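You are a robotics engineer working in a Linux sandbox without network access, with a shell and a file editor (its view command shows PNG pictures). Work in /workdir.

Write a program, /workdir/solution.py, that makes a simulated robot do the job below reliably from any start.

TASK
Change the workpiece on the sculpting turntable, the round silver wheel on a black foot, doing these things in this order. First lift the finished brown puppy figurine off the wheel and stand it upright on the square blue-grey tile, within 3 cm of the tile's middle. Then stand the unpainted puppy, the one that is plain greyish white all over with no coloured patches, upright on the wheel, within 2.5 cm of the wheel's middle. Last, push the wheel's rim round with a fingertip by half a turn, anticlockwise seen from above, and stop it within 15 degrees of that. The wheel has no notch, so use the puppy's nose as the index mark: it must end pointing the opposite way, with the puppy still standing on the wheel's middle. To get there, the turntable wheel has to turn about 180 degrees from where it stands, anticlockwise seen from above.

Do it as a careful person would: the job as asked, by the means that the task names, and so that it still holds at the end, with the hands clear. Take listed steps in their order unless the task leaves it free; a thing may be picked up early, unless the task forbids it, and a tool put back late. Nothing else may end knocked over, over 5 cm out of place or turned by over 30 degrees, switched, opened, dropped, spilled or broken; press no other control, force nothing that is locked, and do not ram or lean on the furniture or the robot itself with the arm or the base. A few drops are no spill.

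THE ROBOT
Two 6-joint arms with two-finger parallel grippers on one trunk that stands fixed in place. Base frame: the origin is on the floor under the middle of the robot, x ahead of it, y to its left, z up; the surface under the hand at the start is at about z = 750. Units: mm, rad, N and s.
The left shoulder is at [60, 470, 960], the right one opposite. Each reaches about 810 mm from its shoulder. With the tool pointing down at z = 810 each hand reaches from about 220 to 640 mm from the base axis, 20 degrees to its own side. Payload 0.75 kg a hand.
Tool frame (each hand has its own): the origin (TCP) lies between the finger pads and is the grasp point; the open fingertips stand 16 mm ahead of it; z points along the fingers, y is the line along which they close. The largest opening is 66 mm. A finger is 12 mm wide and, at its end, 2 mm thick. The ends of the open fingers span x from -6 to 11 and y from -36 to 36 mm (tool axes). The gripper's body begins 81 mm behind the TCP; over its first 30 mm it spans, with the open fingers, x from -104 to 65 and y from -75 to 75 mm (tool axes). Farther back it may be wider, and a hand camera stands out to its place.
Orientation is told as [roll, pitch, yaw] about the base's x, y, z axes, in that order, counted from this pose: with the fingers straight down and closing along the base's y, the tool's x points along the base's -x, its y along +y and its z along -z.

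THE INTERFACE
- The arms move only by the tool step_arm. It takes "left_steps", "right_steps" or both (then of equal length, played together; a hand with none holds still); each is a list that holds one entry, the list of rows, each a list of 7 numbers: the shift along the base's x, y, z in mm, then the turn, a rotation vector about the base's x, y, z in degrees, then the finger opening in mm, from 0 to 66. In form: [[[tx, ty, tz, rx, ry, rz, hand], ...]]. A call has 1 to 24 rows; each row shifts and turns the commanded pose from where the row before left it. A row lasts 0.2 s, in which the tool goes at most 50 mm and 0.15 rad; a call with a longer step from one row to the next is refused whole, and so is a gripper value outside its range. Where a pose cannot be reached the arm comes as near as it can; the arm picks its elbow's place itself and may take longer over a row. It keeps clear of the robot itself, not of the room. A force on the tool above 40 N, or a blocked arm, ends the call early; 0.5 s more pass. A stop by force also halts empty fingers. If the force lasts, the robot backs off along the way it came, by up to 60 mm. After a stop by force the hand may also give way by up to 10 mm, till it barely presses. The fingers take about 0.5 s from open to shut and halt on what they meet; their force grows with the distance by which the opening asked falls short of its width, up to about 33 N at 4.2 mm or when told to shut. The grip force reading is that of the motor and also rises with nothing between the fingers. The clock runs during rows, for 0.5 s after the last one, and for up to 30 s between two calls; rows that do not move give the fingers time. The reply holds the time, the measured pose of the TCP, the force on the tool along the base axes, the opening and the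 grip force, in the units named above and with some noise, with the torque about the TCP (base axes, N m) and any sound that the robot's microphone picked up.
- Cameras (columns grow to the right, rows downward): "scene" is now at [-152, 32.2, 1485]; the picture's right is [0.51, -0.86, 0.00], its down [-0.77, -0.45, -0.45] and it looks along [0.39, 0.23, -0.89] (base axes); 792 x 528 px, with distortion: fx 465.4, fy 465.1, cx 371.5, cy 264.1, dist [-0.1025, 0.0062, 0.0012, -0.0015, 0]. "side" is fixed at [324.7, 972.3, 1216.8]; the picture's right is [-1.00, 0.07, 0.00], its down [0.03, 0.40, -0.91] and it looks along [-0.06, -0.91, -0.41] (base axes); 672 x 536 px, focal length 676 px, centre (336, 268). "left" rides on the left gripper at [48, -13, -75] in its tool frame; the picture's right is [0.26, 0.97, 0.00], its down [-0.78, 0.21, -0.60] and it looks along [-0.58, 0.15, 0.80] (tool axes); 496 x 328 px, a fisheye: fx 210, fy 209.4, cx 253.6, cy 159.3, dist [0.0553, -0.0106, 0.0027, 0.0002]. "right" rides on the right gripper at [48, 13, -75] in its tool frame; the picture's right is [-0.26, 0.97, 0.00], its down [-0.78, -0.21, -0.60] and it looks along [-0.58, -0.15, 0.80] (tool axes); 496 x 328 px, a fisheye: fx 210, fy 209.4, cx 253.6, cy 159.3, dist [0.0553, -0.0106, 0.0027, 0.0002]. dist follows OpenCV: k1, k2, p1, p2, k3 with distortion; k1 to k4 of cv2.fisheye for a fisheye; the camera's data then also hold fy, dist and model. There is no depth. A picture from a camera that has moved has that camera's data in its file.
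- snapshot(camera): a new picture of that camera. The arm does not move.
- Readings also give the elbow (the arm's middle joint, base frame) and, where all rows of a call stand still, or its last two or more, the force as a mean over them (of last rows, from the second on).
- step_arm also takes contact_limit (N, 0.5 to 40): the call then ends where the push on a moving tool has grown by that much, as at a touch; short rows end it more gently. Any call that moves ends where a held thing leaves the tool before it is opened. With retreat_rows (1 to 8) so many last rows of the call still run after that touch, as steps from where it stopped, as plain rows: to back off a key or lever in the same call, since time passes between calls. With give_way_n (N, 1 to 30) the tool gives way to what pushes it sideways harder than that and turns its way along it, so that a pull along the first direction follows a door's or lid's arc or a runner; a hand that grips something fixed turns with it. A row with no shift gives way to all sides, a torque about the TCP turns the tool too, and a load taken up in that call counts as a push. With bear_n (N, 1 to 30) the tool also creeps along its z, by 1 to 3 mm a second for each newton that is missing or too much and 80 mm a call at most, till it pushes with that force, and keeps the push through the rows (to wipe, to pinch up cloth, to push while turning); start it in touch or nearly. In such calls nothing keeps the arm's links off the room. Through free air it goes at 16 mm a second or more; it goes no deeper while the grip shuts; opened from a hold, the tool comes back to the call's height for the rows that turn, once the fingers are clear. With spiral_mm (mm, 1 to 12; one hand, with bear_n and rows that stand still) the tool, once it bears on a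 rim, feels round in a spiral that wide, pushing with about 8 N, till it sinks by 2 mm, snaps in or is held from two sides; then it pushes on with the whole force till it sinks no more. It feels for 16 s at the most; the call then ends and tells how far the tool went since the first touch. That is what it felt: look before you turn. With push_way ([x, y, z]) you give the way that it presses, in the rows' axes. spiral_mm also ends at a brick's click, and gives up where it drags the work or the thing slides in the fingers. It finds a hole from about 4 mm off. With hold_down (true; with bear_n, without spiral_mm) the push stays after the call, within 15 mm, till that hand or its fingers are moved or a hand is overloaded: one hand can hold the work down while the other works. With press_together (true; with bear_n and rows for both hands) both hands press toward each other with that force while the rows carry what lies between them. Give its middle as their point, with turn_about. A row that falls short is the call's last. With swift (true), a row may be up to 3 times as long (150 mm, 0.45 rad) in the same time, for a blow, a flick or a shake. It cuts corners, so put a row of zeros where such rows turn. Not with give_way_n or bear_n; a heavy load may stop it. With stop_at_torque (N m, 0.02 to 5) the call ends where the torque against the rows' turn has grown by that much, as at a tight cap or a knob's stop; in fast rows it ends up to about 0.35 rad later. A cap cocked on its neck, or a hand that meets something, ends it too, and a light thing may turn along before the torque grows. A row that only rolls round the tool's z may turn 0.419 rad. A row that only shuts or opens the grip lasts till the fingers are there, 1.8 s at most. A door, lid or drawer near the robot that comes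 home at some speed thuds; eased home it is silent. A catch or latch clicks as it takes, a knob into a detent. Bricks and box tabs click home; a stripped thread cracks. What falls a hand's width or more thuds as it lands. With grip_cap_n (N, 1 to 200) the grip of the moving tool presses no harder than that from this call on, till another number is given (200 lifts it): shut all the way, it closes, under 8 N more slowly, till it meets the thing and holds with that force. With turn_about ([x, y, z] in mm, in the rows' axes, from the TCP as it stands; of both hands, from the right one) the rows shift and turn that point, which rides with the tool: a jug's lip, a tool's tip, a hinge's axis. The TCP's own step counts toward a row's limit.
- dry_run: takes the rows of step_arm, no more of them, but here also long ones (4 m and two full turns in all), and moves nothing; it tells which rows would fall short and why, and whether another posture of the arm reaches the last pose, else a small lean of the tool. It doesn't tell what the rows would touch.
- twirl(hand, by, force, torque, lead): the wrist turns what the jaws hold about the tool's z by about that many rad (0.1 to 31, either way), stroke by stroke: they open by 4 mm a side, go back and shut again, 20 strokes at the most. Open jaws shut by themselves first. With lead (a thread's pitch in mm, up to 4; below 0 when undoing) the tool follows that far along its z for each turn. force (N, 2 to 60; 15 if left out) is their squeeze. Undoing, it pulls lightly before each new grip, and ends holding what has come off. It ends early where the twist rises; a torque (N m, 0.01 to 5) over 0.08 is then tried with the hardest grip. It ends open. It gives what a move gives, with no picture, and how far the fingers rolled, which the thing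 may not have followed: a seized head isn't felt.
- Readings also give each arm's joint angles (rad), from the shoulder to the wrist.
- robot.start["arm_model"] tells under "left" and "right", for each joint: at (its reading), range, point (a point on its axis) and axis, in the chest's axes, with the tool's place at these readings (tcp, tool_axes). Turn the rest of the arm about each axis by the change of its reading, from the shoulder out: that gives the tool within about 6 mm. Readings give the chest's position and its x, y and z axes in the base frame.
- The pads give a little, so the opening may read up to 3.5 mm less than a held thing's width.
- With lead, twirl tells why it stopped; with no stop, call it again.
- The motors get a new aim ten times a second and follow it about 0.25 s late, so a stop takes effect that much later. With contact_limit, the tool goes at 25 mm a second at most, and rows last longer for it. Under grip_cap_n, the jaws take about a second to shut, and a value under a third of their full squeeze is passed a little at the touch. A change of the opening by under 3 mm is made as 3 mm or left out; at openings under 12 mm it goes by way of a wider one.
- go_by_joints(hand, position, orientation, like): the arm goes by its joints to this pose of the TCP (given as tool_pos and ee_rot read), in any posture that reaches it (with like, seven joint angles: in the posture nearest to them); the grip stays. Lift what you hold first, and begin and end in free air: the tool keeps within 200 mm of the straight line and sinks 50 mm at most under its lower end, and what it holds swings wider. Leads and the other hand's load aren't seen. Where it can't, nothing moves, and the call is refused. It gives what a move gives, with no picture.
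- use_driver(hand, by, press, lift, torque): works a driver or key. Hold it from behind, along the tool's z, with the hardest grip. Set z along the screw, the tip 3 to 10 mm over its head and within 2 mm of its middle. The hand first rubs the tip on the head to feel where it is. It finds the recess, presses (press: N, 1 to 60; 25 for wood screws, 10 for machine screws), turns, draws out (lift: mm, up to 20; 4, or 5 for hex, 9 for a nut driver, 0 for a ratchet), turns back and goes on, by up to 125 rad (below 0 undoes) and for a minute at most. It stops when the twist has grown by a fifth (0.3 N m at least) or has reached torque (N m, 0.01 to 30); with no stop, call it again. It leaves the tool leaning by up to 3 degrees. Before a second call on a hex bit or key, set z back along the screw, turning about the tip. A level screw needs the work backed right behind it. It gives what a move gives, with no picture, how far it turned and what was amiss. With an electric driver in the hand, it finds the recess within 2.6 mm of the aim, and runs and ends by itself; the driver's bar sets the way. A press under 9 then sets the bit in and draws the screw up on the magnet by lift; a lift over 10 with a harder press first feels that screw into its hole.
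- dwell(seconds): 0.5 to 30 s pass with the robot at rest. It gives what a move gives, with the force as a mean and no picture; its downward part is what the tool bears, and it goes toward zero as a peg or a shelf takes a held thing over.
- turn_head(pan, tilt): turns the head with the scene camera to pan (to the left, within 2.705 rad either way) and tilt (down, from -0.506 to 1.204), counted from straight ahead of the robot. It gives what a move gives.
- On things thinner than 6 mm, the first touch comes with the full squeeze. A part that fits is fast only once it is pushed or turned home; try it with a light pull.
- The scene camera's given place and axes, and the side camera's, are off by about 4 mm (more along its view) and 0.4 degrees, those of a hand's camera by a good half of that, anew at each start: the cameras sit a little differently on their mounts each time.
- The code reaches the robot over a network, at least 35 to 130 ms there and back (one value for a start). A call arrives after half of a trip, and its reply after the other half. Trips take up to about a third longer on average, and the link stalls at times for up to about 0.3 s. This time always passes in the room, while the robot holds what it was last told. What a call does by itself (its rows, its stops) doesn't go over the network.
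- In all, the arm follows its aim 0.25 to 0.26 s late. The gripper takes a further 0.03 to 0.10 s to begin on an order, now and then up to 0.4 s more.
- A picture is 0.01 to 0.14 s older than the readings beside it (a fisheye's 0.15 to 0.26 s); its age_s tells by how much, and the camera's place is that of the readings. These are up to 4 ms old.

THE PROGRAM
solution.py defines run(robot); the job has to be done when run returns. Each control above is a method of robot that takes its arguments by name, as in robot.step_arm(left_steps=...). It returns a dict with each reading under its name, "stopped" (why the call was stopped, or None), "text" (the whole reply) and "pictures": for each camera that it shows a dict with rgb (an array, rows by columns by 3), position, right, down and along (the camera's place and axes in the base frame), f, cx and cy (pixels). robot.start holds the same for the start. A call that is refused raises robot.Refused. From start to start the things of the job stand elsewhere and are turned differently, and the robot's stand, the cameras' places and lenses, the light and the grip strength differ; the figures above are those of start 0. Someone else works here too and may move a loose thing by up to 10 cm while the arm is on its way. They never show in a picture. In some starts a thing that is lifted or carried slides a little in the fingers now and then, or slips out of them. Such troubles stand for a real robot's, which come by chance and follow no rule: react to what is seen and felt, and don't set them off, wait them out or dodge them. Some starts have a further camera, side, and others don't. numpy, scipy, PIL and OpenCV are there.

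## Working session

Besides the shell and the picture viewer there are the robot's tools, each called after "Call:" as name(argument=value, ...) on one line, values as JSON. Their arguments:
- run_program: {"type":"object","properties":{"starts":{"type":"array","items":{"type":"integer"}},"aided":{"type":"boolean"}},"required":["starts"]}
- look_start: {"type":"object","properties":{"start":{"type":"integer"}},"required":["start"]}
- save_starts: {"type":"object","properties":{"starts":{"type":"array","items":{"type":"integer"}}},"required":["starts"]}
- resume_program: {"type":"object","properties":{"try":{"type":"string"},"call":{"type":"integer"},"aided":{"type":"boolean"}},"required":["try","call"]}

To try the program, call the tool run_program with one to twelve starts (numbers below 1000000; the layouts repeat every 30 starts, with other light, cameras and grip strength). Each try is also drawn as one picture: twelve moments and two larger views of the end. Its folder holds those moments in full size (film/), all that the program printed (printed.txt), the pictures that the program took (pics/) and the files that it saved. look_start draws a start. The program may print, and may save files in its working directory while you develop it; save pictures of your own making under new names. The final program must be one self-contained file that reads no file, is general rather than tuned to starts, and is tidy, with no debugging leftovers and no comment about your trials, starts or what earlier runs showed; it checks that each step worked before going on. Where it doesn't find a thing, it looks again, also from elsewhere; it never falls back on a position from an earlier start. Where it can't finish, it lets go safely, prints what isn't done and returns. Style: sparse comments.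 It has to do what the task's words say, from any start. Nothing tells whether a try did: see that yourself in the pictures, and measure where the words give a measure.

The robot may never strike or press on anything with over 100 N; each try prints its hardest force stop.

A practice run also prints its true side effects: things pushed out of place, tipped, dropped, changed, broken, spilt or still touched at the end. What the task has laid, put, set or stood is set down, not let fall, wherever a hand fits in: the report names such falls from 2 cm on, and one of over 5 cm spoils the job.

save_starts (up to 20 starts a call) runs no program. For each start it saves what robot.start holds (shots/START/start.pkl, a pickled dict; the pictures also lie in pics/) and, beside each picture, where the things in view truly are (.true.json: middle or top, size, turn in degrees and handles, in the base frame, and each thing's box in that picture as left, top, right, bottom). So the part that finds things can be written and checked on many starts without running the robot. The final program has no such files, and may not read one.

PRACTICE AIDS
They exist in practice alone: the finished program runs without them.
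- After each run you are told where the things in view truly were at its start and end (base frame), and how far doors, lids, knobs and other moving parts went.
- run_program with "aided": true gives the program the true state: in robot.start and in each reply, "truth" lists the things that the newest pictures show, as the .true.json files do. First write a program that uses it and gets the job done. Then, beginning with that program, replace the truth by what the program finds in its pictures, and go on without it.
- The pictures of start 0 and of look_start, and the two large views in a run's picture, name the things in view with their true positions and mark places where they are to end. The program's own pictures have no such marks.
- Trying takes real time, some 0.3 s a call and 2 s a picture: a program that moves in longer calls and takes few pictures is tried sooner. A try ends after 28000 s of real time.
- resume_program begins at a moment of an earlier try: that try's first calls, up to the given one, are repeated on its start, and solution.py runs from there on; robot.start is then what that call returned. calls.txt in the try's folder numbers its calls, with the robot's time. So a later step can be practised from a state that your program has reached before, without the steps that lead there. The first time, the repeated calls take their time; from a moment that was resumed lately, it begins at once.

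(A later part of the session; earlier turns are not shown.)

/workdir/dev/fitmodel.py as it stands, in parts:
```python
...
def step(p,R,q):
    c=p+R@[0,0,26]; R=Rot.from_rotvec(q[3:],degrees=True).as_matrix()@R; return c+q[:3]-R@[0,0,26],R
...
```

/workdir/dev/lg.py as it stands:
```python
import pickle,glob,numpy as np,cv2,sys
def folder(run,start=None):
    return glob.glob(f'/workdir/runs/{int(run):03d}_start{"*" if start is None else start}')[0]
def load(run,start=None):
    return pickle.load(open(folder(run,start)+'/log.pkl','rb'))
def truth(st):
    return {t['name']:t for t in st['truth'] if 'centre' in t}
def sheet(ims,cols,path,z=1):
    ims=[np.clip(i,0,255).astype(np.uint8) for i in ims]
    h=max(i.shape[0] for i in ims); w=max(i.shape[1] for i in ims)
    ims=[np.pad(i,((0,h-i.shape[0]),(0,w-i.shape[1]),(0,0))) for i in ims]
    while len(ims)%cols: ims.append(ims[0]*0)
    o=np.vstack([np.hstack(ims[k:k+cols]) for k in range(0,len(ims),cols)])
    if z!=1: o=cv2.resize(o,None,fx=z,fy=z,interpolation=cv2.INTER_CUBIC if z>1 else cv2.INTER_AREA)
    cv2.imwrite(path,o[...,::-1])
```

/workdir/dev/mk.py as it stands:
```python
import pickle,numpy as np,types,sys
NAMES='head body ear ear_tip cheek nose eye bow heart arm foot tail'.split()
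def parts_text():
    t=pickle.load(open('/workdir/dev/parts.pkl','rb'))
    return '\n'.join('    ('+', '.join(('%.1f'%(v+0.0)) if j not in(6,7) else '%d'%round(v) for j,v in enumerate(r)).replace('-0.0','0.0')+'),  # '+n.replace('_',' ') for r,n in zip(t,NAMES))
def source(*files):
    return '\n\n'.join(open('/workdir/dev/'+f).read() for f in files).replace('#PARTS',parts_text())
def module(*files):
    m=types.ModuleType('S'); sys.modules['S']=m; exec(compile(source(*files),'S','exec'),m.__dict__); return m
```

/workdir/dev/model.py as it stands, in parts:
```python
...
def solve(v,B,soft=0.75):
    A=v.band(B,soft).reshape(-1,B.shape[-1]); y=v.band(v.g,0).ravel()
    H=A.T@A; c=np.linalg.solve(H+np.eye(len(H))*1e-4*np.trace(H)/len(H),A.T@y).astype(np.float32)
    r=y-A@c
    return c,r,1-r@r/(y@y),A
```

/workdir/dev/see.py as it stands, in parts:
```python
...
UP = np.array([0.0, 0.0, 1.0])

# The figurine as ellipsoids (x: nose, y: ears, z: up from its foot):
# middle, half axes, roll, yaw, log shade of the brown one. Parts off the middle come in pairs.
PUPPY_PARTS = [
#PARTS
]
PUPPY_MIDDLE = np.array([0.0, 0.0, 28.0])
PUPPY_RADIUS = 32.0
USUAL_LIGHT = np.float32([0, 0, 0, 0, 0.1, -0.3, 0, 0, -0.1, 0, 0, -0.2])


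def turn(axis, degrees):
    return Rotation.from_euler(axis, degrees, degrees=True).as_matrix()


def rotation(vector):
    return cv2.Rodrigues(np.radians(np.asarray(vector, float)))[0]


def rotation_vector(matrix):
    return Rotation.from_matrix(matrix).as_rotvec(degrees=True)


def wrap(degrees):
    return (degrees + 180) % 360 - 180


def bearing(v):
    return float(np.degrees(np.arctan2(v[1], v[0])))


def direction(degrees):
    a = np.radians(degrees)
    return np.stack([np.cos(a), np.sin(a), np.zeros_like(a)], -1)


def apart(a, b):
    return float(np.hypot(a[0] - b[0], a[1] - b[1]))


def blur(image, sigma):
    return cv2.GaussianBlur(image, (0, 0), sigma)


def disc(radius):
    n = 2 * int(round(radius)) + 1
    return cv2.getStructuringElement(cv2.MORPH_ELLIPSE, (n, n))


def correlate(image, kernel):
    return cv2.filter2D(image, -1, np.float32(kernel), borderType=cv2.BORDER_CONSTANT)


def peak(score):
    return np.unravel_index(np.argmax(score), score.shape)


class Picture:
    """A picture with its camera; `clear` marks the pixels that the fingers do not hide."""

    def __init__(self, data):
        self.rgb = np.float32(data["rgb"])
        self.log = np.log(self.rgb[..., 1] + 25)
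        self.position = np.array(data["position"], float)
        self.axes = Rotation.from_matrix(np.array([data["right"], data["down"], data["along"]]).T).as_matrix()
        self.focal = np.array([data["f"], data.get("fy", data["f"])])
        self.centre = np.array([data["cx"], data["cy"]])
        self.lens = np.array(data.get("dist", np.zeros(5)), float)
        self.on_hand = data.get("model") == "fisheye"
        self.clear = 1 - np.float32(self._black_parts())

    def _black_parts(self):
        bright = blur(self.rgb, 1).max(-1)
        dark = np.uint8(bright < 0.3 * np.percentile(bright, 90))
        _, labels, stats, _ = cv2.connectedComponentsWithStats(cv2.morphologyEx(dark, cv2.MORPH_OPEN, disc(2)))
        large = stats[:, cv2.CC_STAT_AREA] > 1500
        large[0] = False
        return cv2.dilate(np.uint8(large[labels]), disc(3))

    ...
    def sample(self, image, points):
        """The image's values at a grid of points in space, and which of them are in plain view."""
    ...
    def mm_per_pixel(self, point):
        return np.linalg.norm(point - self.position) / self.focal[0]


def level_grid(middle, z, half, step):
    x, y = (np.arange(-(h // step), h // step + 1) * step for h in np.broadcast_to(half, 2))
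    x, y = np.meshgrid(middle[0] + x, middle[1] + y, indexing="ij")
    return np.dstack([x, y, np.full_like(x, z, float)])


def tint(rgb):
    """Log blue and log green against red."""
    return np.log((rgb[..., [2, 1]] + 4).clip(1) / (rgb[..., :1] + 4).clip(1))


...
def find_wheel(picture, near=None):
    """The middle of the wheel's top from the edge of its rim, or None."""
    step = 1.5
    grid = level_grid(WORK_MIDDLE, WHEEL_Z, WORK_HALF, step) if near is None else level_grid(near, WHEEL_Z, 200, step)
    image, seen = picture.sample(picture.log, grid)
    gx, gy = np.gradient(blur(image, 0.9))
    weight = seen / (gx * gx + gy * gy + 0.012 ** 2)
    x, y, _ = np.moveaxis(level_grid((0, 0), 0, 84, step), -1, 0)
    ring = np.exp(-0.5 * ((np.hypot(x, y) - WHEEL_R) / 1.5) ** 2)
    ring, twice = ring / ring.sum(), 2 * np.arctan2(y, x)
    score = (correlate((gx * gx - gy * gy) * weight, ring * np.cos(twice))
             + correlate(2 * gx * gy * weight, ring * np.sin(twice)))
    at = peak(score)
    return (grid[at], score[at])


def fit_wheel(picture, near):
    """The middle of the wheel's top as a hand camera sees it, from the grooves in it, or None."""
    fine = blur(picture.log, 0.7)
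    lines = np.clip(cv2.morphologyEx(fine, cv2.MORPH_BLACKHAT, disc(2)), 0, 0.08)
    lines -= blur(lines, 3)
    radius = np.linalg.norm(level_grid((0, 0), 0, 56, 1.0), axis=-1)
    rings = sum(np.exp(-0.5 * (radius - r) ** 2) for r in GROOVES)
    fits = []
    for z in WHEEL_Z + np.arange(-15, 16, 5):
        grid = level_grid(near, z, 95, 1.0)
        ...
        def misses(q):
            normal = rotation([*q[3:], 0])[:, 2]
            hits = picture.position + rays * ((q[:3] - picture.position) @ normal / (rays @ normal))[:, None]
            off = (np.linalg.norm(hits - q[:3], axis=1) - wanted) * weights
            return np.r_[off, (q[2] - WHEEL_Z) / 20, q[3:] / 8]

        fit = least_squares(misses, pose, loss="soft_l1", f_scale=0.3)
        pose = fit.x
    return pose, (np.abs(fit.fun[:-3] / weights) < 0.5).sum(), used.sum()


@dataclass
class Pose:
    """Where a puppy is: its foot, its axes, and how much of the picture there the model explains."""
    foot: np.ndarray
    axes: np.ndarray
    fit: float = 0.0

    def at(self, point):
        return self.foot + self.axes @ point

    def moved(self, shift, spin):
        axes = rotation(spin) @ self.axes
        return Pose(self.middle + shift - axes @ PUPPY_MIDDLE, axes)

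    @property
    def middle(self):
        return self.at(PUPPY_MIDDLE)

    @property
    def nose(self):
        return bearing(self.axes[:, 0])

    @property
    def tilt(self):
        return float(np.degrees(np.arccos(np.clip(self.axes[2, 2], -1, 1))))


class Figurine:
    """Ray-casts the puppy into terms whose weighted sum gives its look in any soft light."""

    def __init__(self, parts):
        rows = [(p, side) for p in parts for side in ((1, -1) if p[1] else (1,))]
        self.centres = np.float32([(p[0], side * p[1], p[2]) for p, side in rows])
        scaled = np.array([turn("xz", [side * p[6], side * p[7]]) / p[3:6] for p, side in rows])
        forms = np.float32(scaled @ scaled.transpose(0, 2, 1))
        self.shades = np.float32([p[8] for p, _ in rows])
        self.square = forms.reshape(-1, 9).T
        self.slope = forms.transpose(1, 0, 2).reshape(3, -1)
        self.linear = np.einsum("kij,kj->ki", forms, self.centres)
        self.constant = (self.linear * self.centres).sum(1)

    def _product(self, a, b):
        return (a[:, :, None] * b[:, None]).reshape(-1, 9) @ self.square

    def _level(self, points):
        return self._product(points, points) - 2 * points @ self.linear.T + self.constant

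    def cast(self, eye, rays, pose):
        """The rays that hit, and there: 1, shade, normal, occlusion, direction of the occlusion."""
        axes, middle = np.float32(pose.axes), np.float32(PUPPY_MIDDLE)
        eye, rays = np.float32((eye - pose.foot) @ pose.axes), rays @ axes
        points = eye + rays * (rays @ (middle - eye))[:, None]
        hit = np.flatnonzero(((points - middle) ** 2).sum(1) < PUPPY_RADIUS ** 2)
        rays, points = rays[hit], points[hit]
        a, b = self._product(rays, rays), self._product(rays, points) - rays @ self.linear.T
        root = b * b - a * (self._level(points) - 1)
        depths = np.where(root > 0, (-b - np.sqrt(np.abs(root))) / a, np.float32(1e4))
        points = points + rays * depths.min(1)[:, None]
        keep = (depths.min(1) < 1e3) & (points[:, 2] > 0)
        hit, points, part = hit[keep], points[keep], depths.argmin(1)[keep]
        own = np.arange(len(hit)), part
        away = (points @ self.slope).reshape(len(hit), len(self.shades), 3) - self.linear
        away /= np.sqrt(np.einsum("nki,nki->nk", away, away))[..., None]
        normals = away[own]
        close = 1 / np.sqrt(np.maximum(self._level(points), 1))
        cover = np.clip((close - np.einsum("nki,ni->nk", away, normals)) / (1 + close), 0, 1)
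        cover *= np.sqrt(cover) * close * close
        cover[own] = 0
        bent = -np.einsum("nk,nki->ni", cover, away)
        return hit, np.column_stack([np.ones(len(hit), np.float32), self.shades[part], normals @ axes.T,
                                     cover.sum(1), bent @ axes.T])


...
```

```bash
cd /workdir/dev; cp parts1.pkl parts.pkl; cat > v2.py <<'E'
from lg import *
ims=[]
for run in (3,4):
  st,log=load(run,3)
  for j,(n,t,k,r) in enumerate(log):
    if n=='snapshot':
        T=truth(r); w=T.get('unpainted puppy figurine'); b=T.get('brown puppy figurine')
        if k['camera'] in('left','right'):
            print(run,j,len(ims),t,k['camera'],w and (w['centre'],w['yaw'],w['tilt']),b and b['centre']); ims.append(r['pictures'][k['camera']]['rgb'])
sheet(ims,6,'a.png',0.55)
E
python v2.py
```

```text
3 7 0  left ([383.0, -182.0, 776.0], -125.0, 0) [418.0, 50.0, 817.0]
3 10 1  left ([383.0, -182.0, 776.0], -125.0, 0) [419.0, 49.0, 818.0]
3 13 2  left ([383.0, -182.0, 776.0], -125.0, 0) [415.0, 54.0, 829.0]
3 18 3  left ([383.0, -182.0, 776.0], -125.0, 0) [409.0, 226.0, 852.0]
3 30 4  left ([383.0, -182.0, 776.0], -125.0, 0) [407.0, 227.0, 782.0]
3 40 5  right ([383.0, -182.0, 776.0], -125.0, 0) [405.0, 227.0, 782.0]
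3 43 6  right ([382.0, -181.0, 776.0], -123.0, 1) [405.0, 227.0, 782.0]
3 49 7  right ([414.0, 15.0, 847.0], -122.0, 1) [405.0, 227.0, 782.0]
3 53 8  right ([401.0, -60.0, 810.0], -122.0, 2) [405.0, 227.0, 782.0]
3 57 9  right ([515.0, -84.0, 765.0], -107.0, 96) [405.0, 227.0, 782.0]
4 4 10 model left ([383.0, -182.0, 776.0], -125.0, 0) [418.0, 50.0, 817.0]
4 8 11 model left ([383.0, -182.0, 776.0], -125.0, 0) [418.0, 50.0, 817.0]
4 12 12 model left ([383.0, -182.0, 776.0], -125.0, 0) [418.0, 50.0, 817.0]
4 16 13 model left ([383.0, -182.0, 776.0], -125.0, 0) [418.0, 50.0, 817.0]
4 20 14 model left ([383.0, -182.0, 776.0], -125.0, 0) [418.0, 50.0, 817.0]
4 24 15  left ([383.0, -182.0, 776.0], -125.0, 0) [413.0, 57.0, 834.0]
4 29 16  left ([383.0, -182.0, 776.0], -125.0, 0) [414.0, 230.0, 830.0]
4 40 17  left ([383.0, -182.0, 776.0], -125.0, 0) [414.0, 228.0, 782.0]
4 48 18 model right ([383.0, -182.0, 776.0], -125.0, 0) [417.0, 227.0, 782.0]
4 52 19 model right ([383.0, -182.0, 776.0], -125.0, 0) [417.0, 227.0, 782.0]
4 56 20 model right ([383.0, -182.0, 776.0], -125.0, 0) [417.0, 227.0, 782.0]
4 61 21 model right ([383.0, -182.0, 776.0], -125.0, 0) [417.0, 227.0, 782.0]
4 65 22 model right ([383.0, -182.0, 776.0], -125.0, 0) [417.0, 227.0, 782.0]
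4 72 23  right ([422.0, 53.0, 845.0], -123.0, 1) [417.0, 227.0, 782.0]
4 76 24  right ([422.0, 52.0, 817.0], -123.0, 1) [417.0, 227.0, 782.0]
4 80 25  right ([422.0, 53.0, 817.0], -123.0, 0) [417.0, 227.0, 782.0]
4 87 26  left ([422.0, 53.0, 817.0], -123.0, 0) [417.0, 227.0, 782.0]
4 95 27  left ([422.0, 53.0, 817.0], -127.0, 0) [417.0, 227.0, 782.0]
4 98 28  left ([420.0, 53.0, 817.0], -101.0, 0) [417.0, 227.0, 782.0]
4 101 29  left ([418.0, 53.0, 817.0], -65.0, 0) [417.0, 227.0, 782.0]
4 104 30  left ([417.0, 51.0, 817.0], -34.0, 0) [417.0, 227.0, 782.0]
4 112 31  left ([417.0, 52.0, 817.0], -43.0, 0) [417.0, 227.0, 782.0]
4 120 32  left ([417.0, 52.0, 817.0], -45.0, 0) [417.0, 227.0, 782.0]
4 123 33  left ([417.0, 50.0, 817.0], -21.0, 0) [417.0, 227.0, 782.0]
4 126 34  left ([417.0, 48.0, 817.0], 15.0, 0) [417.0, 227.0, 782.0]
4 129 35  left ([418.0, 47.0, 817.0], 47.0, 0) [417.0, 227.0, 782.0]
```

View /workdir/dev/a.png

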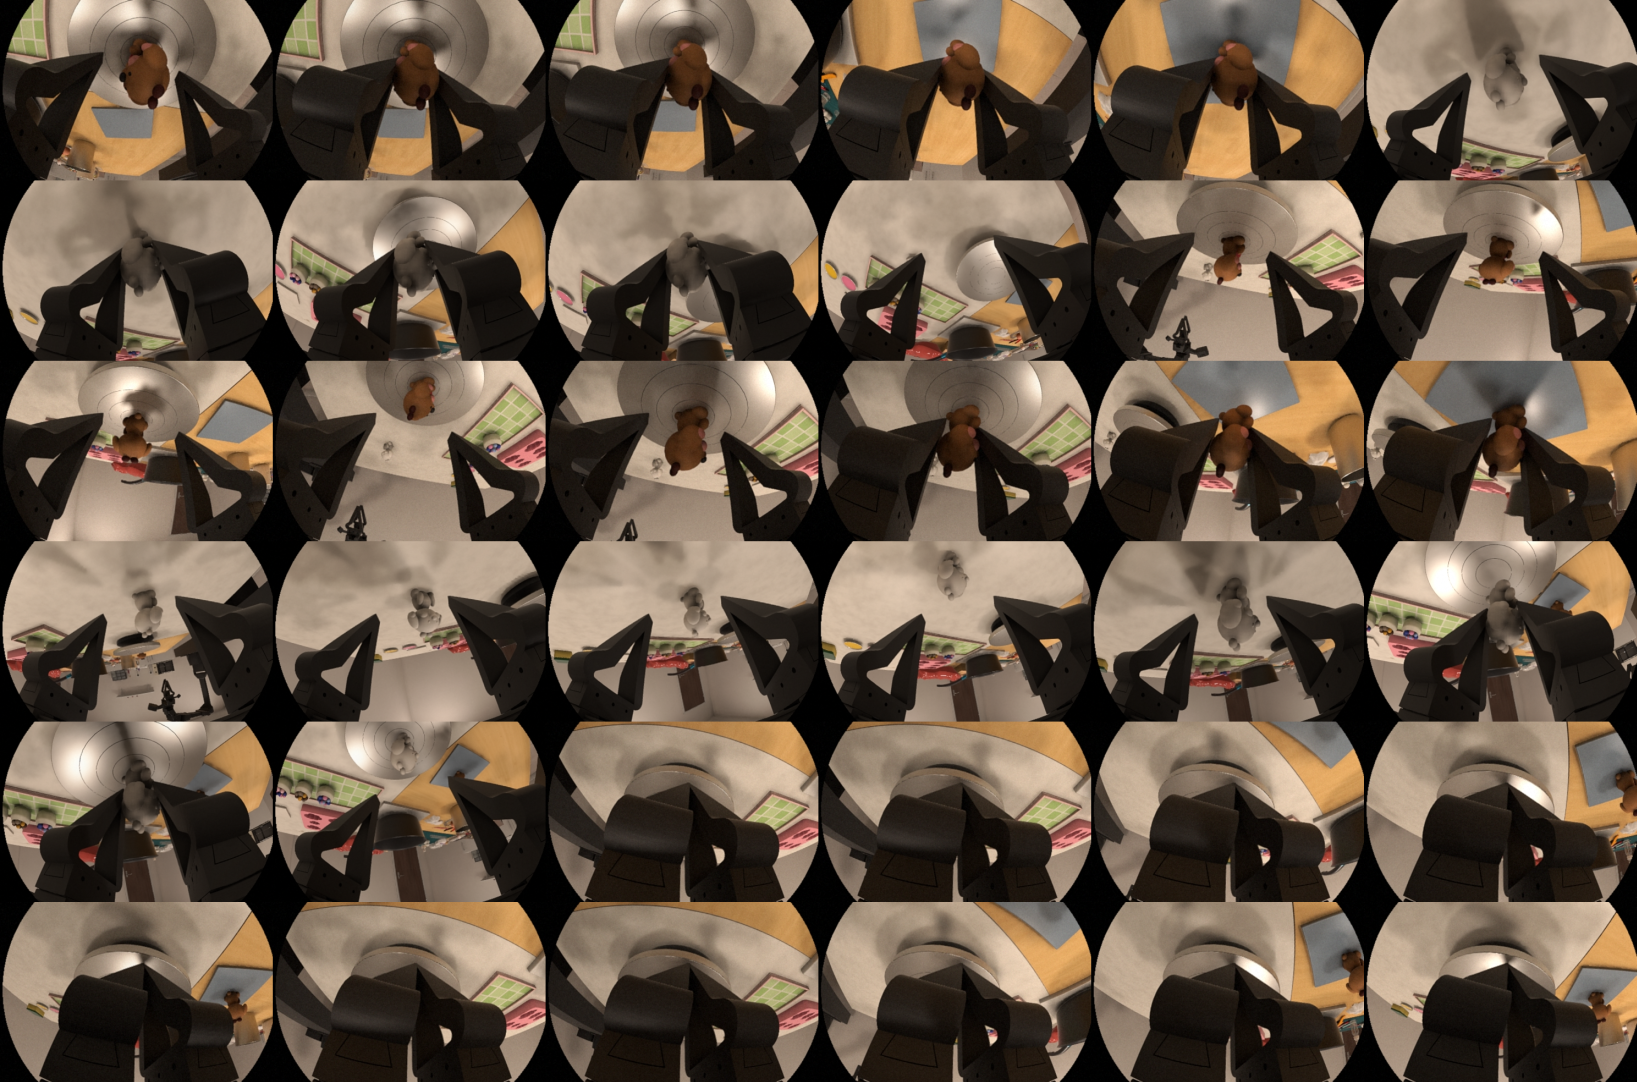

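```bash
cd /workdir/dev; cp see.py see_old.py; python - <<'E'
s=open('see.py').read()
head=s[:s.index('@dataclass')]
head=head.replace('''# The figurine as ellipsoids (x: nose, y: ears, z: up from its foot):''','''# The figurine as ellipsoids (x: nose, y: ears, z: up, from a point 28 mm above its foot):''')
head=head.replace('''PUPPY_MIDDLE = np.array([0.0, 0.0, 28.0])
PUPPY_RADIUS = 32.0
USUAL_LIGHT = np.float32([0, 0, 0, 0, 0.1, -0.3, 0, 0, -0.1, 0, 0, -0.2])
''','''PUPPY_FOOT, PUPPY_RADIUS = -28.0, 32.0
BROWN, WHITE = "brown puppy", "unpainted puppy"
USUAL_LIGHT = {BROWN: np.float32([-0.8, 0.7, 0.1, 0.1, 0.35, -0.5, 0, 0, -0.3, 0, 0, -0.6]),
               WHITE: np.float32([-0.25, 0, 0.1, 0.1, 0.15, -0.5, 0, 0, -0.3, 0, 0, -0.6])}
''')
pose='''@dataclass
class Pose:
    origin: np.ndarray
    axes: np.ndarray

    def __matmul__(self, other):
        return Pose(self.at(other.origin), self.axes @ other.axes)

    def at(self, points):
        return self.origin + points @ self.axes.T

    def inverse(self):
        return Pose(-self.origin @ self.axes, self.axes.T)

    def to(self, other):
        """The step (shift and rotation vector) that leads to the other pose."""
        return np.r_[other.origin - self.origin, rotation_vector(other.axes @ self.axes.T)]

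    def moved(self, step):
        return Pose(self.origin + step[:3], rotation(step[3:]) @ self.axes)

    def shifted(self, shift):
        return Pose(self.origin + shift, self.axes)

    def backed(self, distance):
        return self.shifted(-distance * self.axes[:, 2])

    @property
    def heading(self):
        return bearing(self.axes[:, 0])

    @property
    def tilt(self):
        return float(np.degrees(np.arccos(np.clip(self.axes[2, 2], -1, 1))))


'''
head=head.replace('class Picture:',pose+'class Picture:')
head=head.replace('''    return (grid[at], score[at])''','''    return grid[at] if score[at] > 0.45 else None''')
head=head.replace('''    """The middle of the wheel's top as a hand camera sees it, from the grooves in it, or None."""''','''    """The pose of the wheel's top as a hand camera sees it, from the grooves in it, or None."""''')
head=head.replace('''    return pose, (np.abs(fit.fun[:-3] / weights) < 0.5).sum(), used.sum()''','''    agreeing = (np.abs(fit.fun[:-3] / weights) < 0.5).sum()
    return Pose(pose[:3], rotation([*pose[3:], 0])) if agreeing > max(50, 0.6 * used.sum()) else None''')
tail='''class Figurine:
    """Ray-casts the puppy into terms whose weighted sum gives its look in any soft light."""

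    def __init__(self, parts):
        rows = [(p, side) for p in parts for side in ((1, -1) if p[1] else (1,))]
        self.centres = np.float32([(p[0], side * p[1], p[2]) for p, side in rows])
        self.shades = np.float32([p[8] for p, _ in rows])
        axes = np.array([turn("xz", [side * p[6], side * p[7]]) for p, side in rows])
        sizes = np.array([p[3:6] for p, _ in rows])[:, None]
        forms = np.float32((axes / sizes ** 2) @ axes.transpose(0, 2, 1))
        self.square = forms.reshape(-1, 9).T
        self.slope = forms.transpose(1, 0, 2).reshape(3, -1)
        self.linear = np.einsum("kij,kj->ki", forms, self.centres)
        self.constant = (self.linear * self.centres).sum(1)
        ball = np.vstack([direction(np.arange(0, 360, 20)) * np.cos(a) + UP * np.sin(a) for a in np.linspace(-1.5, 1.5, 11)])
        self.skin = (self.centres[:, None] + ball @ (axes * sizes).transpose(0, 2, 1)).reshape(-1, 3)
        self.skin[:, 2] = np.maximum(self.skin[:, 2], PUPPY_FOOT)

    def depth(self, axes):
        """How far the figurine reaches below its origin when it is turned like this."""
        return -(self.skin @ axes[2]).min()

    def _product(self, a, b):
        return (a[:, :, None] * b[:, None]).reshape(-1, 9) @ self.square

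    def _level(self, points):
        return self._product(points, points) - 2 * points @ self.linear.T + self.constant

    def cast(self, eye, rays, pose):
        """The rays that hit, and there: 1, shade, normal, occlusion, direction of the occlusion."""
        axes = np.float32(pose.axes)
        eye, rays = np.float32(pose.inverse().at(eye)), rays @ axes
        points = eye - rays * (rays @ eye)[:, None]
        hit = np.flatnonzero((points ** 2).sum(1) < PUPPY_RADIUS ** 2)
        rays, points = rays[hit], points[hit]
        a, b = self._product(rays, rays), self._product(rays, points) - rays @ self.linear.T
        root = b * b - a * (self._level(points) - 1)
        depths = np.where(root > 0, (-b - np.sqrt(np.abs(root))) / a, np.float32(1e4))
        points = points + rays * depths.min(1)[:, None]
        keep = (depths.min(1) < 1e3) & (points[:, 2] > PUPPY_FOOT - 2)
        hit, points, part = hit[keep], points[keep], depths.argmin(1)[keep]
        own = np.arange(len(hit)), part
        away = (points @ self.slope).reshape(len(hit), len(self.shades), 3) - self.linear
        away /= np.sqrt(np.einsum("nki,nki->nk", away, away))[..., None]
        normals = away[own]
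        close = 1 / np.sqrt(np.maximum(self._level(points), 1))
        cover = np.clip((close - np.einsum("nki,ni->nk", away, normals)) / (1 + close), 0, 1)
        cover *= np.sqrt(cover) * close * close
        cover[own] = 0
        bent = -np.einsum("nk,nki->ni", cover, away)
        return hit, np.column_stack([np.ones(len(hit), np.float32), self.shades[part], normals @ axes.T,
                                     cover.sum(1), bent @ axes.T])


FIGURINE = Figurine(PUPPY_PARTS)
STANDING = [turn("z", yaw) for yaw in range(0, 360, 20)]
LYING = [turn("zyz", [roll, 95, yaw]) for roll in range(0, 360, 45) for yaw in range(0, 360, 24)]


class View:
    """A square cut-out of a picture, seen straight toward a point, for matching a puppy."""

    def __init__(self, picture, puppy, middle, half=38.0, finest=0.7):
        self.eye, self.puppy = picture.position, puppy
        self.softness = 0.8 * picture.mm_per_pixel(middle)
        self.step = max(finest, 0.8 * self.softness)
        along = unit(middle - self.eye)
        down = unit(np.cross(along, picture.axes[:, 0]))
        self.across = np.array([down, np.cross(down, along)])
        self.offsets = level_grid((0, 0), 0, half, self.step)[..., :2]
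        self.points = middle + self.offsets @ self.across
        self.rays = np.float32(unit(self.points - self.eye).reshape(-1, 3))
        image, self.seen = picture.sample(picture.log, self.points)
        self.detail = self.band(image, self.seen, 0)[..., 0]

    def band(self, layers, seen, softness=1):
        """Keeps the detail between the camera's blur and 4 mm."""
        seen = np.atleast_3d(seen)
        layers = np.atleast_3d(blur(layers, np.hypot(0.8, softness * self.softness / self.step)))
        mean, share = (np.atleast_3d(blur(a, 4 / self.step)) for a in (layers * seen, seen))
        return (layers - mean / (share + 1e-3)) * seen

    def terms(self, pose):
        """Nine terms for the figurine, two for the slope of the background and one for the shadow."""
        out = np.zeros((len(self.rays), 12), np.float32)
        out[:, 9:11] = self.offsets.reshape(-1, 2) / 30
        floor = pose.origin[2] - FIGURINE.depth(pose.axes)
        ground = self.rays * (np.float32(floor - self.eye[2]) / np.minimum(self.rays[:, 2:], -0.05))
        for centre in pose.at(FIGURINE.centres[:2]):
            v = np.float32(centre - self.eye) - ground
            d2 = np.einsum("ni,ni->n", v, v) + 1
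            out[:, 11] += 170 * v[:, 2] / (d2 * np.sqrt(d2))
        hit, values = FIGURINE.cast(self.eye, self.rays, pose)
        out[hit] = 0
        out[hit, :9] = values
        out[:, 1] *= self.puppy == BROWN
        return out.reshape(*self.seen.shape, 12)

    def explain(self, pose):
        """Fits the light near the figurine: weights, their terms, what is left and where it counts."""
        terms = self.terms(pose)
        zone = cv2.dilate(np.uint8(terms[..., 0]), disc(4 / self.step)) * self.seen > 0
        a, y = self.band(terms, self.seen)[zone], self.detail[zone]
        light = np.float32(np.linalg.solve(a.T @ a + 0.3 * np.eye(12), a.T @ y + 0.3 * USUAL_LIGHT[self.puppy]))
        return light, a, y - a @ light, zone

    def match(self, pose):
        """The share of the detail there that the figurine explains."""
        _, _, rest, zone = self.explain(pose)
        if zone.sum() * self.step ** 2 < 700:
            return 0.0
        return float(1 - (rest ** 2).mean() / ((self.detail[zone] ** 2).mean() + 1e-6))


def resting(pose, eye, level):
    """The pose slid along the line of sight until the figurine rests on that level."""
    ray = pose.origin - eye
    return Pose(eye + ray * (level + FIGURINE.depth(pose.axes) - eye[2]) / ray[2], pose.axes)


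def fit_puppy(picture, puppy, pose, level=None, upright=False, rounds=8):
    """Moves the model until it explains the picture best; gives the match and the pose."""
    for _ in range(rounds):
        view = View(picture, puppy, pose.origin)
        shifts = view.across if level else [*view.across, 3 * unit(pose.origin - view.eye)]
        spins = [UP] if upright else np.eye(3)
        motions = view.step * np.array([[*s, 0, 0, 0] for s in shifts] + [[0, 0, 0, *3.5 * s] for s in spins])
        light, terms, rest, zone = view.explain(pose)
        slopes = np.dstack([(view.terms(pose.moved(m)) - view.terms(pose.moved(-m))) @ light / 2 for m in motions])
        a = np.hstack([view.band(slopes, view.seen)[zone], terms])
        amounts = np.linalg.solve(a.T @ a + 0.01 * np.eye(a.shape[1]), a.T @ rest)[:len(motions)]
        pose = pose.moved(np.clip(1.5 * amounts, -3, 3) @ motions)
        pose = resting(pose, view.eye, level) if level else pose
        if np.abs(amounts).max() < 0.1:
            break
    return View(picture, puppy, pose.origin).match(pose), pose


def colours(picture, puppy, pose):
    view = View(picture, puppy, pose.origin)
    inside = cv2.erode(np.uint8(view.terms(pose)[..., 0]), disc(3 / view.step)) * view.seen > 0
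    return tint(picture.sample(picture.rgb, view.points)[0][inside])


def spot_puppy(picture, puppy, near, reach, attitudes):
    """Places within reach of a point where the picture correlates with the model, best first."""
    middle = np.r_[near[:2], near[2] + FIGURINE.depth(attitudes[0])]
    spacing = 0.35 * np.linalg.norm(middle - picture.position)
    spots = []
    for cell in level_grid(middle, middle[2], np.add(reach, 0.49 * spacing), spacing).reshape(-1, 3):
        wide, close = (View(picture, puppy, cell, half, 1.2) for half in (34 + 0.7 * spacing, 34))
        if wide.seen.mean() < 0.1:
            continue
        energy = np.sqrt(correlate(wide.detail ** 2, disc(30 / wide.step)).clip(0) + 0.3 / wide.step ** 2)
        hits = resting(Pose(wide.points.reshape(-1, 3), np.eye(3)), wide.eye, 0) if False else None
        rays = wide.points - wide.eye
        places = wide.eye + rays * (middle[2] - wide.eye[2]) / np.minimum(rays[..., 2:], -1)
        allowed = (np.abs(places - cell)[..., :2] < 0.55 * spacing).all(-1) & (np.abs(places - middle)[..., :2] < reach).all(-1)
        for axes in attitudes:
            model = close.band(close.terms(Pose(cell, axes)) @ USUAL_LIGHT[puppy], np.ones_like(close.seen))[..., 0]
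            score = correlate(wide.detail, model) / (energy * np.linalg.norm(model)) * allowed
            at = peak(score)
            spots.append((score[at], Pose(places[at], axes)))
    return sorted(spots, key=lambda spot: -spot[0])
'''
tail=tail.replace("        hits = resting(Pose(wide.points.reshape(-1, 3), np.eye(3)), wide.eye, 0) if False else None\n","")
head=head.replace('def apart(a, b):','''def unit(v):
    return v / np.linalg.norm(v, axis=-1, keepdims=True)


def apart(a, b):''')
open('see.py','w').write(head+tail)
m=open('mk.py').read().replace("t=pickle.load(open('/workdir/dev/parts.pkl','rb'))","t=np.array(pickle.load(open('/workdir/dev/parts.pkl','rb'))); t[:,2]-=28")
open('mk.py','w').write(m)
E
cat > t5.py <<'E'
import os; os.environ['OMP_NUM_THREADS']='1'; os.environ['OPENBLAS_NUM_THREADS']='1'
import pickle,mk,numpy as np,time,json
from lg import *
S=mk.module('see.py'); np.set_printoptions(precision=2,suppress=True,linewidth=170)
for i in range(20):
    st=pickle.load(open(f'../shots/{i}/start.pkl','rb')); T=json.load(open(f'../shots/{i}/pics/000_scene.true.json'))
    if isinstance(T,dict): T=T.get('things',T)
    T={t['name']:t for t in T if 'centre' in t}
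    P=S.Picture(st['pictures']['scene'])
    for pup,nm,lev in ((S.BROWN,'brown puppy figurine',791),(S.WHITE,'unpainted puppy figurine',750)):
        if nm not in T: print(i,pup,'hidden'); continue
        t0=time.time(); sp=S.spot_puppy(P,pup,np.array([420,0,lev]),np.array([260,560]),S.STANDING)
        got=[]
        for sc,p in sp:
            if len(got)<4 and all(S.apart(p.origin,g[2].origin)>25 for g in got): got.append((sc,*S.fit_puppy(P,pup,p,lev,True,4)))
        c=np.array(T[nm]['centre'])
        print(i,pup[:5],round(time.time()-t0,1),' | '.join('%.2f %.2f d%3d h%4d c%s s%.2f'%(sc,f,S.apart(p.origin,c),S.wrap(p.heading-T[nm]['yaw']+90),np.median(S.colours(P,pup,p),0),np.std(S.colours(P,pup,p),0).sum()) for sc,f,p in got[:3]))
E
python t5.py 2>&1 | grep -v Warn
```

```text
  return _methods._mean(a, axis=axis, dtype=dtype,
  ret = um.true_divide(
  ret = _var(a, axis=axis, dtype=dtype, out=out, ddof=ddof,
  arrmean = um.true_divide(arrmean, div, out=arrmean,
  ret = um.true_divide(
0 brown 2.5 0.85 0.89 d 12 h   0 c[-1.1  -0.52] s0.47 | 0.51 0.00 d350 h -85 c[-0.19 -0.08] s0.01 | 0.48 0.36 d396 h   7 c[-0.58 -0.3 ] s0.20
0 unpai 2.5 0.65 0.64 d215 h 157 c[-1.1  -0.52] s0.47 | 0.54 0.49 d  7 h  -4 c[-0.26 -0.13] s0.08 | 0.47 0.30 d302 h   6 c[-0.36 -0.12] s0.35
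1 brown 2.9 0.85 0.88 d  6 h   0 c[-0.76 -0.38] s0.25 | 0.78 0.00 d305 h -60 c[-0.07 -0.03] s0.02 | 0.67 0.00 d260 h 159 c[nan nan] snan
1 unpai 3.3 0.71 0.71 d194 h -72 c[-0.77 -0.38] s0.25 | 0.46 0.35 d460 h   0 c[-0.04 -0.02] s0.02 | 0.46 0.40 d  3 h   0 c[-0.09 -0.04] s0.05
2 brown 3.2 0.82 0.89 d 11 h   0 c[-0.89 -0.43] s0.24 | 0.56 0.08 d424 h 157 c[-0.63 -0.23] s0.26 | 0.51 0.60 d183 h  99 c[-0.12 -0.07] s0.06
2 unpai 3.1 0.64 0.73 d184 h -99 c[-0.89 -0.43] s0.23 | 0.64 0.65 d 14 h   2 c[-0.12 -0.07] s0.06 | 0.54 0.40 d239 h 151 c[-0.35 -0.41] s0.31
3 brown 3.3 0.81 0.87 d  5 h   0 c[-1.06 -0.48] s0.29 | 0.59 0.00 d266 h 176 c[-0.27 -0.19] s0.40 | 0.56 0.45 d471 h -46 c[-0.63 -0.28] s0.42
3 unpai 3.2 0.63 0.81 d239 h-145 c[-1.06 -0.48] s0.28 | 0.60 0.66 d  5 h   0 c[-0.25 -0.12] s0.05 | 0.56 -0.53 d394 h -66 c[0.03 0.01] s0.01
4 brown 3.4 1.10 0.00 d302 h -96 c[-0.24 -0.11] s1.15 | 0.86 0.89 d  4 h   0 c[-1.08 -0.49] s0.38 | 0.57 0.67 d219 h 161 c[-0.34 -0.16] s0.10
4 unpai 3.2 0.77 0.00 d342 h  77 c[-0.58 -0.33] s1.43 | 0.65 0.67 d240 h-160 c[-1.08 -0.49] s0.37 | 0.58 0.73 d  4 h   0 c[-0.35 -0.16] s0.09
5 brown 3.5 0.86 0.89 d  5 h   0 c[-0.78 -0.42] s0.15 | 0.58 0.30 d312 h 177 c[-0.1  -0.06] s0.02 | 0.49 0.64 d208 h  86 c[-0.08 -0.06] s0.02
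5 unpai 3.4 0.68 0.74 d253 h  73 c[-0.79 -0.42] s0.15 | 0.55 0.00 d459 h -26 c[-0.08 -0.06] s0.02 | 0.53 0.00 d461 h  29 c[-0.07 -0.05] s0.01
6 brown 3.1 0.86 0.88 d  8 h   0 c[-0.77 -0.38] s0.23 | 0.58 0.00 d291 h  98 c[nan nan] snan | 0.51 0.72 d233 h  53 c[-0.1  -0.05] s0.04
6 unpai 2.8 0.78 0.00 d549 h  31 c[nan nan] snan | 0.67 0.71 d246 h -51 c[-0.78 -0.38] s0.22 | 0.62 0.31 d427 h -95 c[-0.01 -0.01] s0.02
7 brown 2.7 0.88 0.89 d  4 h   0 c[-1.04 -0.45] s0.32 | 0.82 0.00 d314 h 109 c[-0.25 -0.16] s0.14 | 0.50 0.34 d473 h -72 c[-0.65 -0.26] s0.34
7 unpai 2.9 0.72 0.74 d251 h -45 c[-1.04 -0.45] s0.33 | 0.54 0.54 d291 h  39 c[-0.38 -0.08] s0.17 | 0.50 0.41 d468 h -76 c[-0.34 -0.14] s0.08
8 brown 3.1 0.79 0.88 d  2 h   0 c[-0.83 -0.43] s0.13 | 0.60 0.04 d390 h-152 c[-0.69 -0.25] s0.14 | 0.60 0.67 d222 h-162 c[-0.21 -0.12] s0.07
8 unpai 3.0 0.66 0.75 d  3 h  -1 c[-0.21 -0.12] s0.07 | 0.60 0.77 d234 h 164 c[-0.83 -0.43] s0.13 | 0.56 -0.43 d384 h-136 c[ 0.01 -0.01] s0.01
9 brown 2.9 0.82 0.90 d  5 h   0 c[-1.13 -0.54] s0.33 | 0.58 0.00 d282 h  79 c[-0.24 -0.13] s0.02 | 0.53 0.28 d310 h-178 c[-0.27 -0.15] s0.01
9 unpai 2.7 0.66 0.83 d155 h-150 c[-1.14 -0.54] s0.29 | 0.58 0.00 d430 h -68 c[-0.24 -0.13] s0.02 | 0.55 0.55 d368 h-103 c[-0.26 -0.14] s0.02
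10 brown 3.0 0.84 0.85 d  5 h  -2 c[-1.11 -0.55] s0.40 | 0.82 0.27 d302 h-172 c[-0.32 -0.27] s0.02 | 0.47 0.73 d200 h-169 c[-0.3  -0.18] s0.06
10 unpai 2.9 0.84 -0.64 d528 h 132 c[-0.32 -0.27] s0.02 | 0.66 0.70 d208 h 173 c[-1.12 -0.55] s0.41 | 0.61 0.68 d  6 h   1 c[-0.31 -0.18] s0.07
11 brown 2.6 0.82 0.89 d  6 h   0 c[-1.05 -0.49] s0.24 | 0.71 -0.35 d318 h  76 c[-0.31 -0.22] s0.03 | 0.58 0.00 d315 h -53 c[nan nan] snan
11 unpai 2.4 0.62 0.72 d131 h  20 c[-1.06 -0.49] s0.23 | 0.61 -0.43 d425 h 102 c[-0.31 -0.22] s0.03 | 0.55 0.72 d  5 h   0 c[-0.32 -0.14] s0.06
12 brown 3.2 0.85 0.85 d  7 h  -1 c[-0.99 -0.49] s0.32 | 0.75 0.00 d333 h-162 c[-0.16 -0.13] s0.07 | 0.58 0.31 d290 h -61 c[-0.12 -0.07] s0.02
12 unpai 3.4 0.70 0.76 d  7 h   0 c[-0.17 -0.11] s0.07 | 0.62 0.59 d265 h-147 c[-1.   -0.49] s0.33 | 0.49 0.10 d325 h -88 c[-0.26  0.01] s0.10
13 brown 3.4 0.69 0.84 d 10 h   0 c[-0.92 -0.42] s0.31 | 0.62 0.00 d296 h 165 c[-0.05 -0.04] s0.02 | 0.60 0.66 d194 h -80 c[-0.14 -0.07] s0.04
13 unpai 3.2 0.83 0.00 d354 h  26 c[-0.1  -0.05] s0.01 | 0.62 0.62 d 10 h   2 c[-0.14 -0.07] s0.04 | 0.61 0.20 d226 h 141 c[-0.14 -0.07] s0.01
14 brown 3.1 0.83 0.90 d  4 h   0 c[-0.97 -0.47] s0.24 | 0.63 0.00 d370 h-163 c[-0.19 -0.12] s0.05 | 0.59 0.32 d314 h  84 c[-0.21 -0.19] s0.02
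14 unpai 3.0 0.66 0.68 d269 h 153 c[-0.97 -0.47] s0.25 | 0.64 0.21 d549 h 110 c[-0.21 -0.19] s0.02 | 0.57 0.68 d  4 h   0 c[-0.2  -0.11] s0.07
15 brown 3.1 0.84 0.87 d  7 h   0 c[-0.99 -0.48] s0.40 | 0.78 0.31 d312 h -43 c[-0.23 -0.21] s0.01 | 0.71 0.26 d281 h -54 c[-0.2  -0.12] s0.01
15 unpai 2.6 0.79 -0.61 d570 h-157 c[-0.23 -0.21] s0.01 | 0.73 0.20 d286 h-163 c[-0.2  -0.12] s0.01 | 0.62 0.66 d274 h-103 c[-0.99 -0.48] s0.39
16 brown 2.9 0.79 0.87 d  3 h   0 c[-0.91 -0.44] s0.20 | 0.67 0.00 d352 h 168 c[nan nan] snan | 0.57 0.00 d281 h-140 c[nan nan] snan
16 unpai 3.0 0.60 0.66 d218 h-126 c[-0.91 -0.44] s0.19 | 0.55 0.00 d456 h-159 c[-0.19 -0.09] s0.01 | 0.48 0.20 d334 h 163 c[-0.17 -0.08] s0.38
17 brown 3.4 0.86 0.88 d  9 h   0 c[-1.01 -0.44] s0.29 | 0.71 0.29 d327 h  65 c[-0.19 -0.15] s0.01 | 0.48 -0.21 d440 h 160 c[-0.18 -0.06] s0.55
17 unpai 3.3 0.65 0.78 d235 h-150 c[-1.01 -0.44] s0.29 | 0.62 0.74 d  9 h   0 c[-0.19 -0.07] s0.04 | 0.57 0.00 d378 h 163 c[-0.16 -0.07] s0.01
18 brown 3.1 0.89 0.00 d288 h 163 c[-0.19 -0.14] s0.03 | 0.83 0.83 d  6 h  -1 c[-1.08 -0.49] s0.58 | 0.62 0.21 d473 h 161 c[-0.24 -0.11] s0.14
18 unpai 2.9 0.65 0.69 d217 h  49 c[-1.09 -0.49] s0.56 | 0.47 0.22 d362 h  58 c[-0.22 -0.12] s0.38 | 0.46 0.10 d319 h -36 c[-0.34  0.  ] s0.09
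19 brown 3.6 0.83 0.91 d  4 h   0 c[-0.83 -0.42] s0.16 | 0.50 0.68 d194 h -60 c[-0.11 -0.05] s0.05 | 0.47 0.55 d217 h  73 c[-0.09 -0.05] s0.03
19 unpai 3.5 0.63 0.70 d214 h  61 c[-0.83 -0.42] s0.15 | 0.56 0.75 d  3 h   0 c[-0.11 -0.05] s0.04 | 0.56 0.00 d468 h 124 c[-0.09 -0.04] s0.01
```

```bash
cd /workdir/dev; python - <<'E'
s=open('see.py').read()
s=s[:s.index('def colours(')]
s+='''def spot_puppy(picture, puppy, near, reach, attitudes):
    """Places within reach of a point where colour and shading are like the puppy's, best first."""
    middle = near + UP * FIGURINE.depth(attitudes[0])
    spacing = 0.35 * np.linalg.norm(middle - picture.position)
    spots = []
    for cell in level_grid(middle, middle[2], np.add(reach, 0.49 * spacing), spacing).reshape(-1, 3):
        wide, close = (View(picture, puppy, cell, half, 1.2) for half in (34 + 0.7 * spacing, 34))
        rays = wide.points - wide.eye
        places = wide.eye + rays * (middle[2] - wide.eye[2]) / np.minimum(rays[..., 2:], -1)
        brown = blur(picture.sample(picture.warmth, wide.points)[0], 5 / wide.step) > 0.33
        allowed = ((np.abs(places - cell)[..., :2] < 0.55 * spacing) & (np.abs(places - middle)[..., :2] < reach)).all(-1)
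        allowed &= (blur(wide.seen, 12 / wide.step) > 0.75) & (brown == (puppy == BROWN))
        if not allowed.any():
            continue
        energy = np.sqrt(correlate(wide.detail ** 2, disc(30 / wide.step)).clip(0) + 0.3 / wide.step ** 2)
        for axes in attitudes:
            model = close.band(close.terms(Pose(cell, axes)) @ USUAL_LIGHT[puppy], np.ones_like(close.seen))[..., 0]
            score = correlate(wide.detail, model) / (energy * np.linalg.norm(model)) * allowed
            at = peak(score)
            spots.append((score[at], Pose(places[at], axes)))
    return sorted(spots, key=lambda spot: -spot[0])


def match_puppy(picture, puppy, near, reach, upright):
    """The best match and pose of a puppy that stands or lies on the level of a point, within reach of it."""
    tried, fits = [], [(0.0, None)]
    for score, pose in spot_puppy(picture, puppy, near, reach, STANDING if upright else LYING):
        steps = [other.to(pose) for other in tried]
        if score > 0.25 and all(np.linalg.norm(s[:3]) > 20 or np.linalg.norm(s[3:]) > 35 for s in steps):
            tried.append(pose)
            match, pose = fit_puppy(picture, puppy, pose, near[2], upright, rounds=4)
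            fits.append((match + 0.3 * score, pose))
        if len(tried) == 6:
            break
    _, pose = max(fits, key=lambda fit: fit[0])
    return (0.0, None) if pose is None else fit_puppy(picture, puppy, pose, near[2], upright)
'''
s=s.replace('''        self.clear = 1 - np.float32(self._black_parts())
''','''        self.clear = 1 - np.float32(self._black_parts())
        blue = tint(blur(self.rgb, 1))[..., 0]
        self.warmth = np.clip(np.percentile(blue[self.clear > 0], 80), -0.35, 0) - blue
''')
s=s.replace('''        """A picture with its camera; `clear` marks the pixels that the fingers do not hide."""''','''        """A picture with its camera; `clear` marks what the fingers do not hide, `warmth` is brownness."""''')
open('see.py','w').write(s)
E
cat > t5.py <<'E'
import os; os.environ['OMP_NUM_THREADS']='1'; os.environ['OPENBLAS_NUM_THREADS']='1'
import pickle,mk,numpy as np,time,json,cv2
from lg import *
import multiprocessing as mp
cv2.setNumThreads(1)
S=mk.module('see.py'); np.set_printoptions(precision=2,suppress=True,linewidth=170)
def job(i):
    st=pickle.load(open(f'../shots/{i}/start.pkl','rb')); T=json.load(open(f'../shots/{i}/pics/000_scene.true.json'))
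    if isinstance(T,dict): T=T.get('things',T)
    T={t['name']:t for t in T if 'centre' in t}
    P=S.Picture(st['pictures']['scene']); o=str(i)
    for pup,nm,lev in ((S.BROWN,'brown puppy figurine',791),(S.WHITE,'unpainted puppy figurine',750)):
        c=np.array(T[nm]['centre'])
        for up in (True,False):
            t0=time.time(); f,p=S.match_puppy(P,pup,np.array([420,0,lev]),np.array([260,560]),up)
            o+=' | %s %.1fs %.2f d%3d h%4d w%.2f'%(pup[0],time.time()-t0,f,S.apart(p.origin,c),S.wrap(p.heading-T[nm]['yaw']+90),P.sample(S.blur(P.warmth,2),p.origin[None,None])[0][0,0]) if p else ' | none'
    return o
with mp.Pool(2) as Q:
    for o in Q.imap(job,range(20)): print(o)
E
python t5.py 2>&1 | grep -v Warn
```

```text
0 | b 2.8s 0.90 d 12 h   0 w0.92 | b 10.8s 0.53 d454 h-177 w0.55 | u 2.6s 0.55 d  8 h   0 w0.10 | u 12.8s 0.50 d187 h 122 w0.07
1 | b 2.9s 0.88 d  6 h   0 w0.79 | b 11.1s 0.24 d556 h   6 w0.59 | u 2.4s 0.42 d566 h -91 w0.33 | u 11.7s 0.54 d179 h -31 w0.04
2 | b 2.3s 0.89 d 11 h   0 w0.86 | b 10.7s 0.32 d605 h -68 w0.61 | u 2.3s 0.65 d 14 h   1 w0.11 | u 10.8s 0.52 d201 h -58 w0.08
3 | b 1.9s 0.88 d  5 h   0 w0.82 | b 8.4s 0.47 d312 h 106 w0.71 | u 2.3s 0.62 d  6 h   0 w0.03 | u 11.9s 0.42 d637 h 111 w0.21
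4 | b 2.4s 0.89 d  4 h   0 w0.85 | b 10.6s 0.43 d 10 h -75 w0.84 | u 2.5s 0.74 d  4 h   0 w0.15 | u 12.1s 0.53 d218 h -85 w-0.03
5 | b 2.9s 0.89 d  5 h   0 w0.79 | b 12.3s 0.24 d360 h  25 w0.50 | u 2.9s 0.71 d  7 h   0 w0.11 | u 11.9s 0.47 d251 h 113 w0.06
6 | b 2.1s 0.88 d  9 h   0 w0.73 | b 10.3s 0.35 d365 h  26 w0.31 | u 2.4s 0.41 d643 h -60 w0.21 | u 11.1s 0.18 d461 h 137 w0.02
7 | b 2.1s 0.90 d  4 h   0 w0.89 | b 10.0s 0.33 d318 h  -7 w0.81 | u 2.3s 0.42 d293 h  44 w0.25 | none
8 | b 2.3s 0.88 d  2 h   0 w0.75 | b 10.4s 0.22 d392 h 104 w0.57 | u 2.7s 0.75 d  3 h  -2 w0.09 | u 12.1s 0.57 d318 h-105 w0.05
9 | b 2.0s 0.90 d  5 h   0 w0.86 | b 8.6s 0.72 d167 h -11 w0.56 | u 2.6s 0.49 d426 h -74 w0.15 | u 12.3s 0.57 d134 h-110 w-0.04
10 | b 2.4s 0.84 d  5 h  -2 w0.82 | b 11.5s 0.49 d554 h -25 w0.53 | u 2.4s 0.35 d521 h  -7 w0.04 | u 11.6s 0.48 d207 h-143 w0.02
11 | b 2.2s 0.89 d  6 h   1 w0.78 | b 11.2s 0.07 d447 h  73 w0.56 | u 2.3s 0.69 d  5 h  -1 w0.06 | u 11.2s 0.48 d114 h 167 w-0.07
12 | b 2.7s 0.82 d  7 h  -1 w0.89 | b 12.3s 0.54 d331 h  41 w0.77 | u 3.2s 0.77 d  7 h   0 w0.08 | u 16.0s 0.42 d250 h 174 w0.07
13 | b 3.1s 0.84 d 10 h   0 w0.87 | b 15.0s 0.57 d316 h 108 w0.80 | u 3.2s 0.63 d 10 h   1 w0.10 | u 15.5s 0.41 d 29 h 127 w0.11
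14 | b 2.9s 0.90 d  4 h   0 w0.86 | b 13.2s 0.44 d  3 h  84 w0.85 | u 3.1s 0.69 d  4 h   1 w0.09 | u 15.6s 0.61 d543 h 136 w0.20
15 | b 3.1s 0.88 d  6 h   0 w0.79 | b 13.4s 0.58 d310 h -39 w0.71 | u 3.1s 0.22 d411 h-155 w0.02 | u 15.1s 0.19 d421 h -89 w0.02
16 | b 2.5s 0.87 d  3 h   0 w0.79 | b 12.7s 0.23 d336 h 110 w0.77 | u 3.5s 0.73 d  5 h  -1 w0.06 | u 15.4s 0.51 d198 h-174 w0.04
17 | b 3.1s 0.88 d  9 h   0 w0.90 | b 14.5s 0.05 d367 h-100 w0.74 | u 3.0s 0.75 d  9 h   0 w0.11 | u 13.3s 0.54 d246 h-109 w0.07
18 | b 2.5s 0.83 d  6 h  -1 w0.84 | b 11.2s 0.46 d 14 h  87 w0.82 | u 3.0s 0.30 d341 h  64 w0.01 | u 13.2s 0.55 d338 h -84 w0.02
19 | b 3.2s 0.91 d  4 h   0 w0.83 | b 15.3s 0.24 d612 h -58 w0.62 | u 3.2s 0.73 d  3 h   2 w0.10 | u 13.4s 0.53 d226 h 101 w0.03
```

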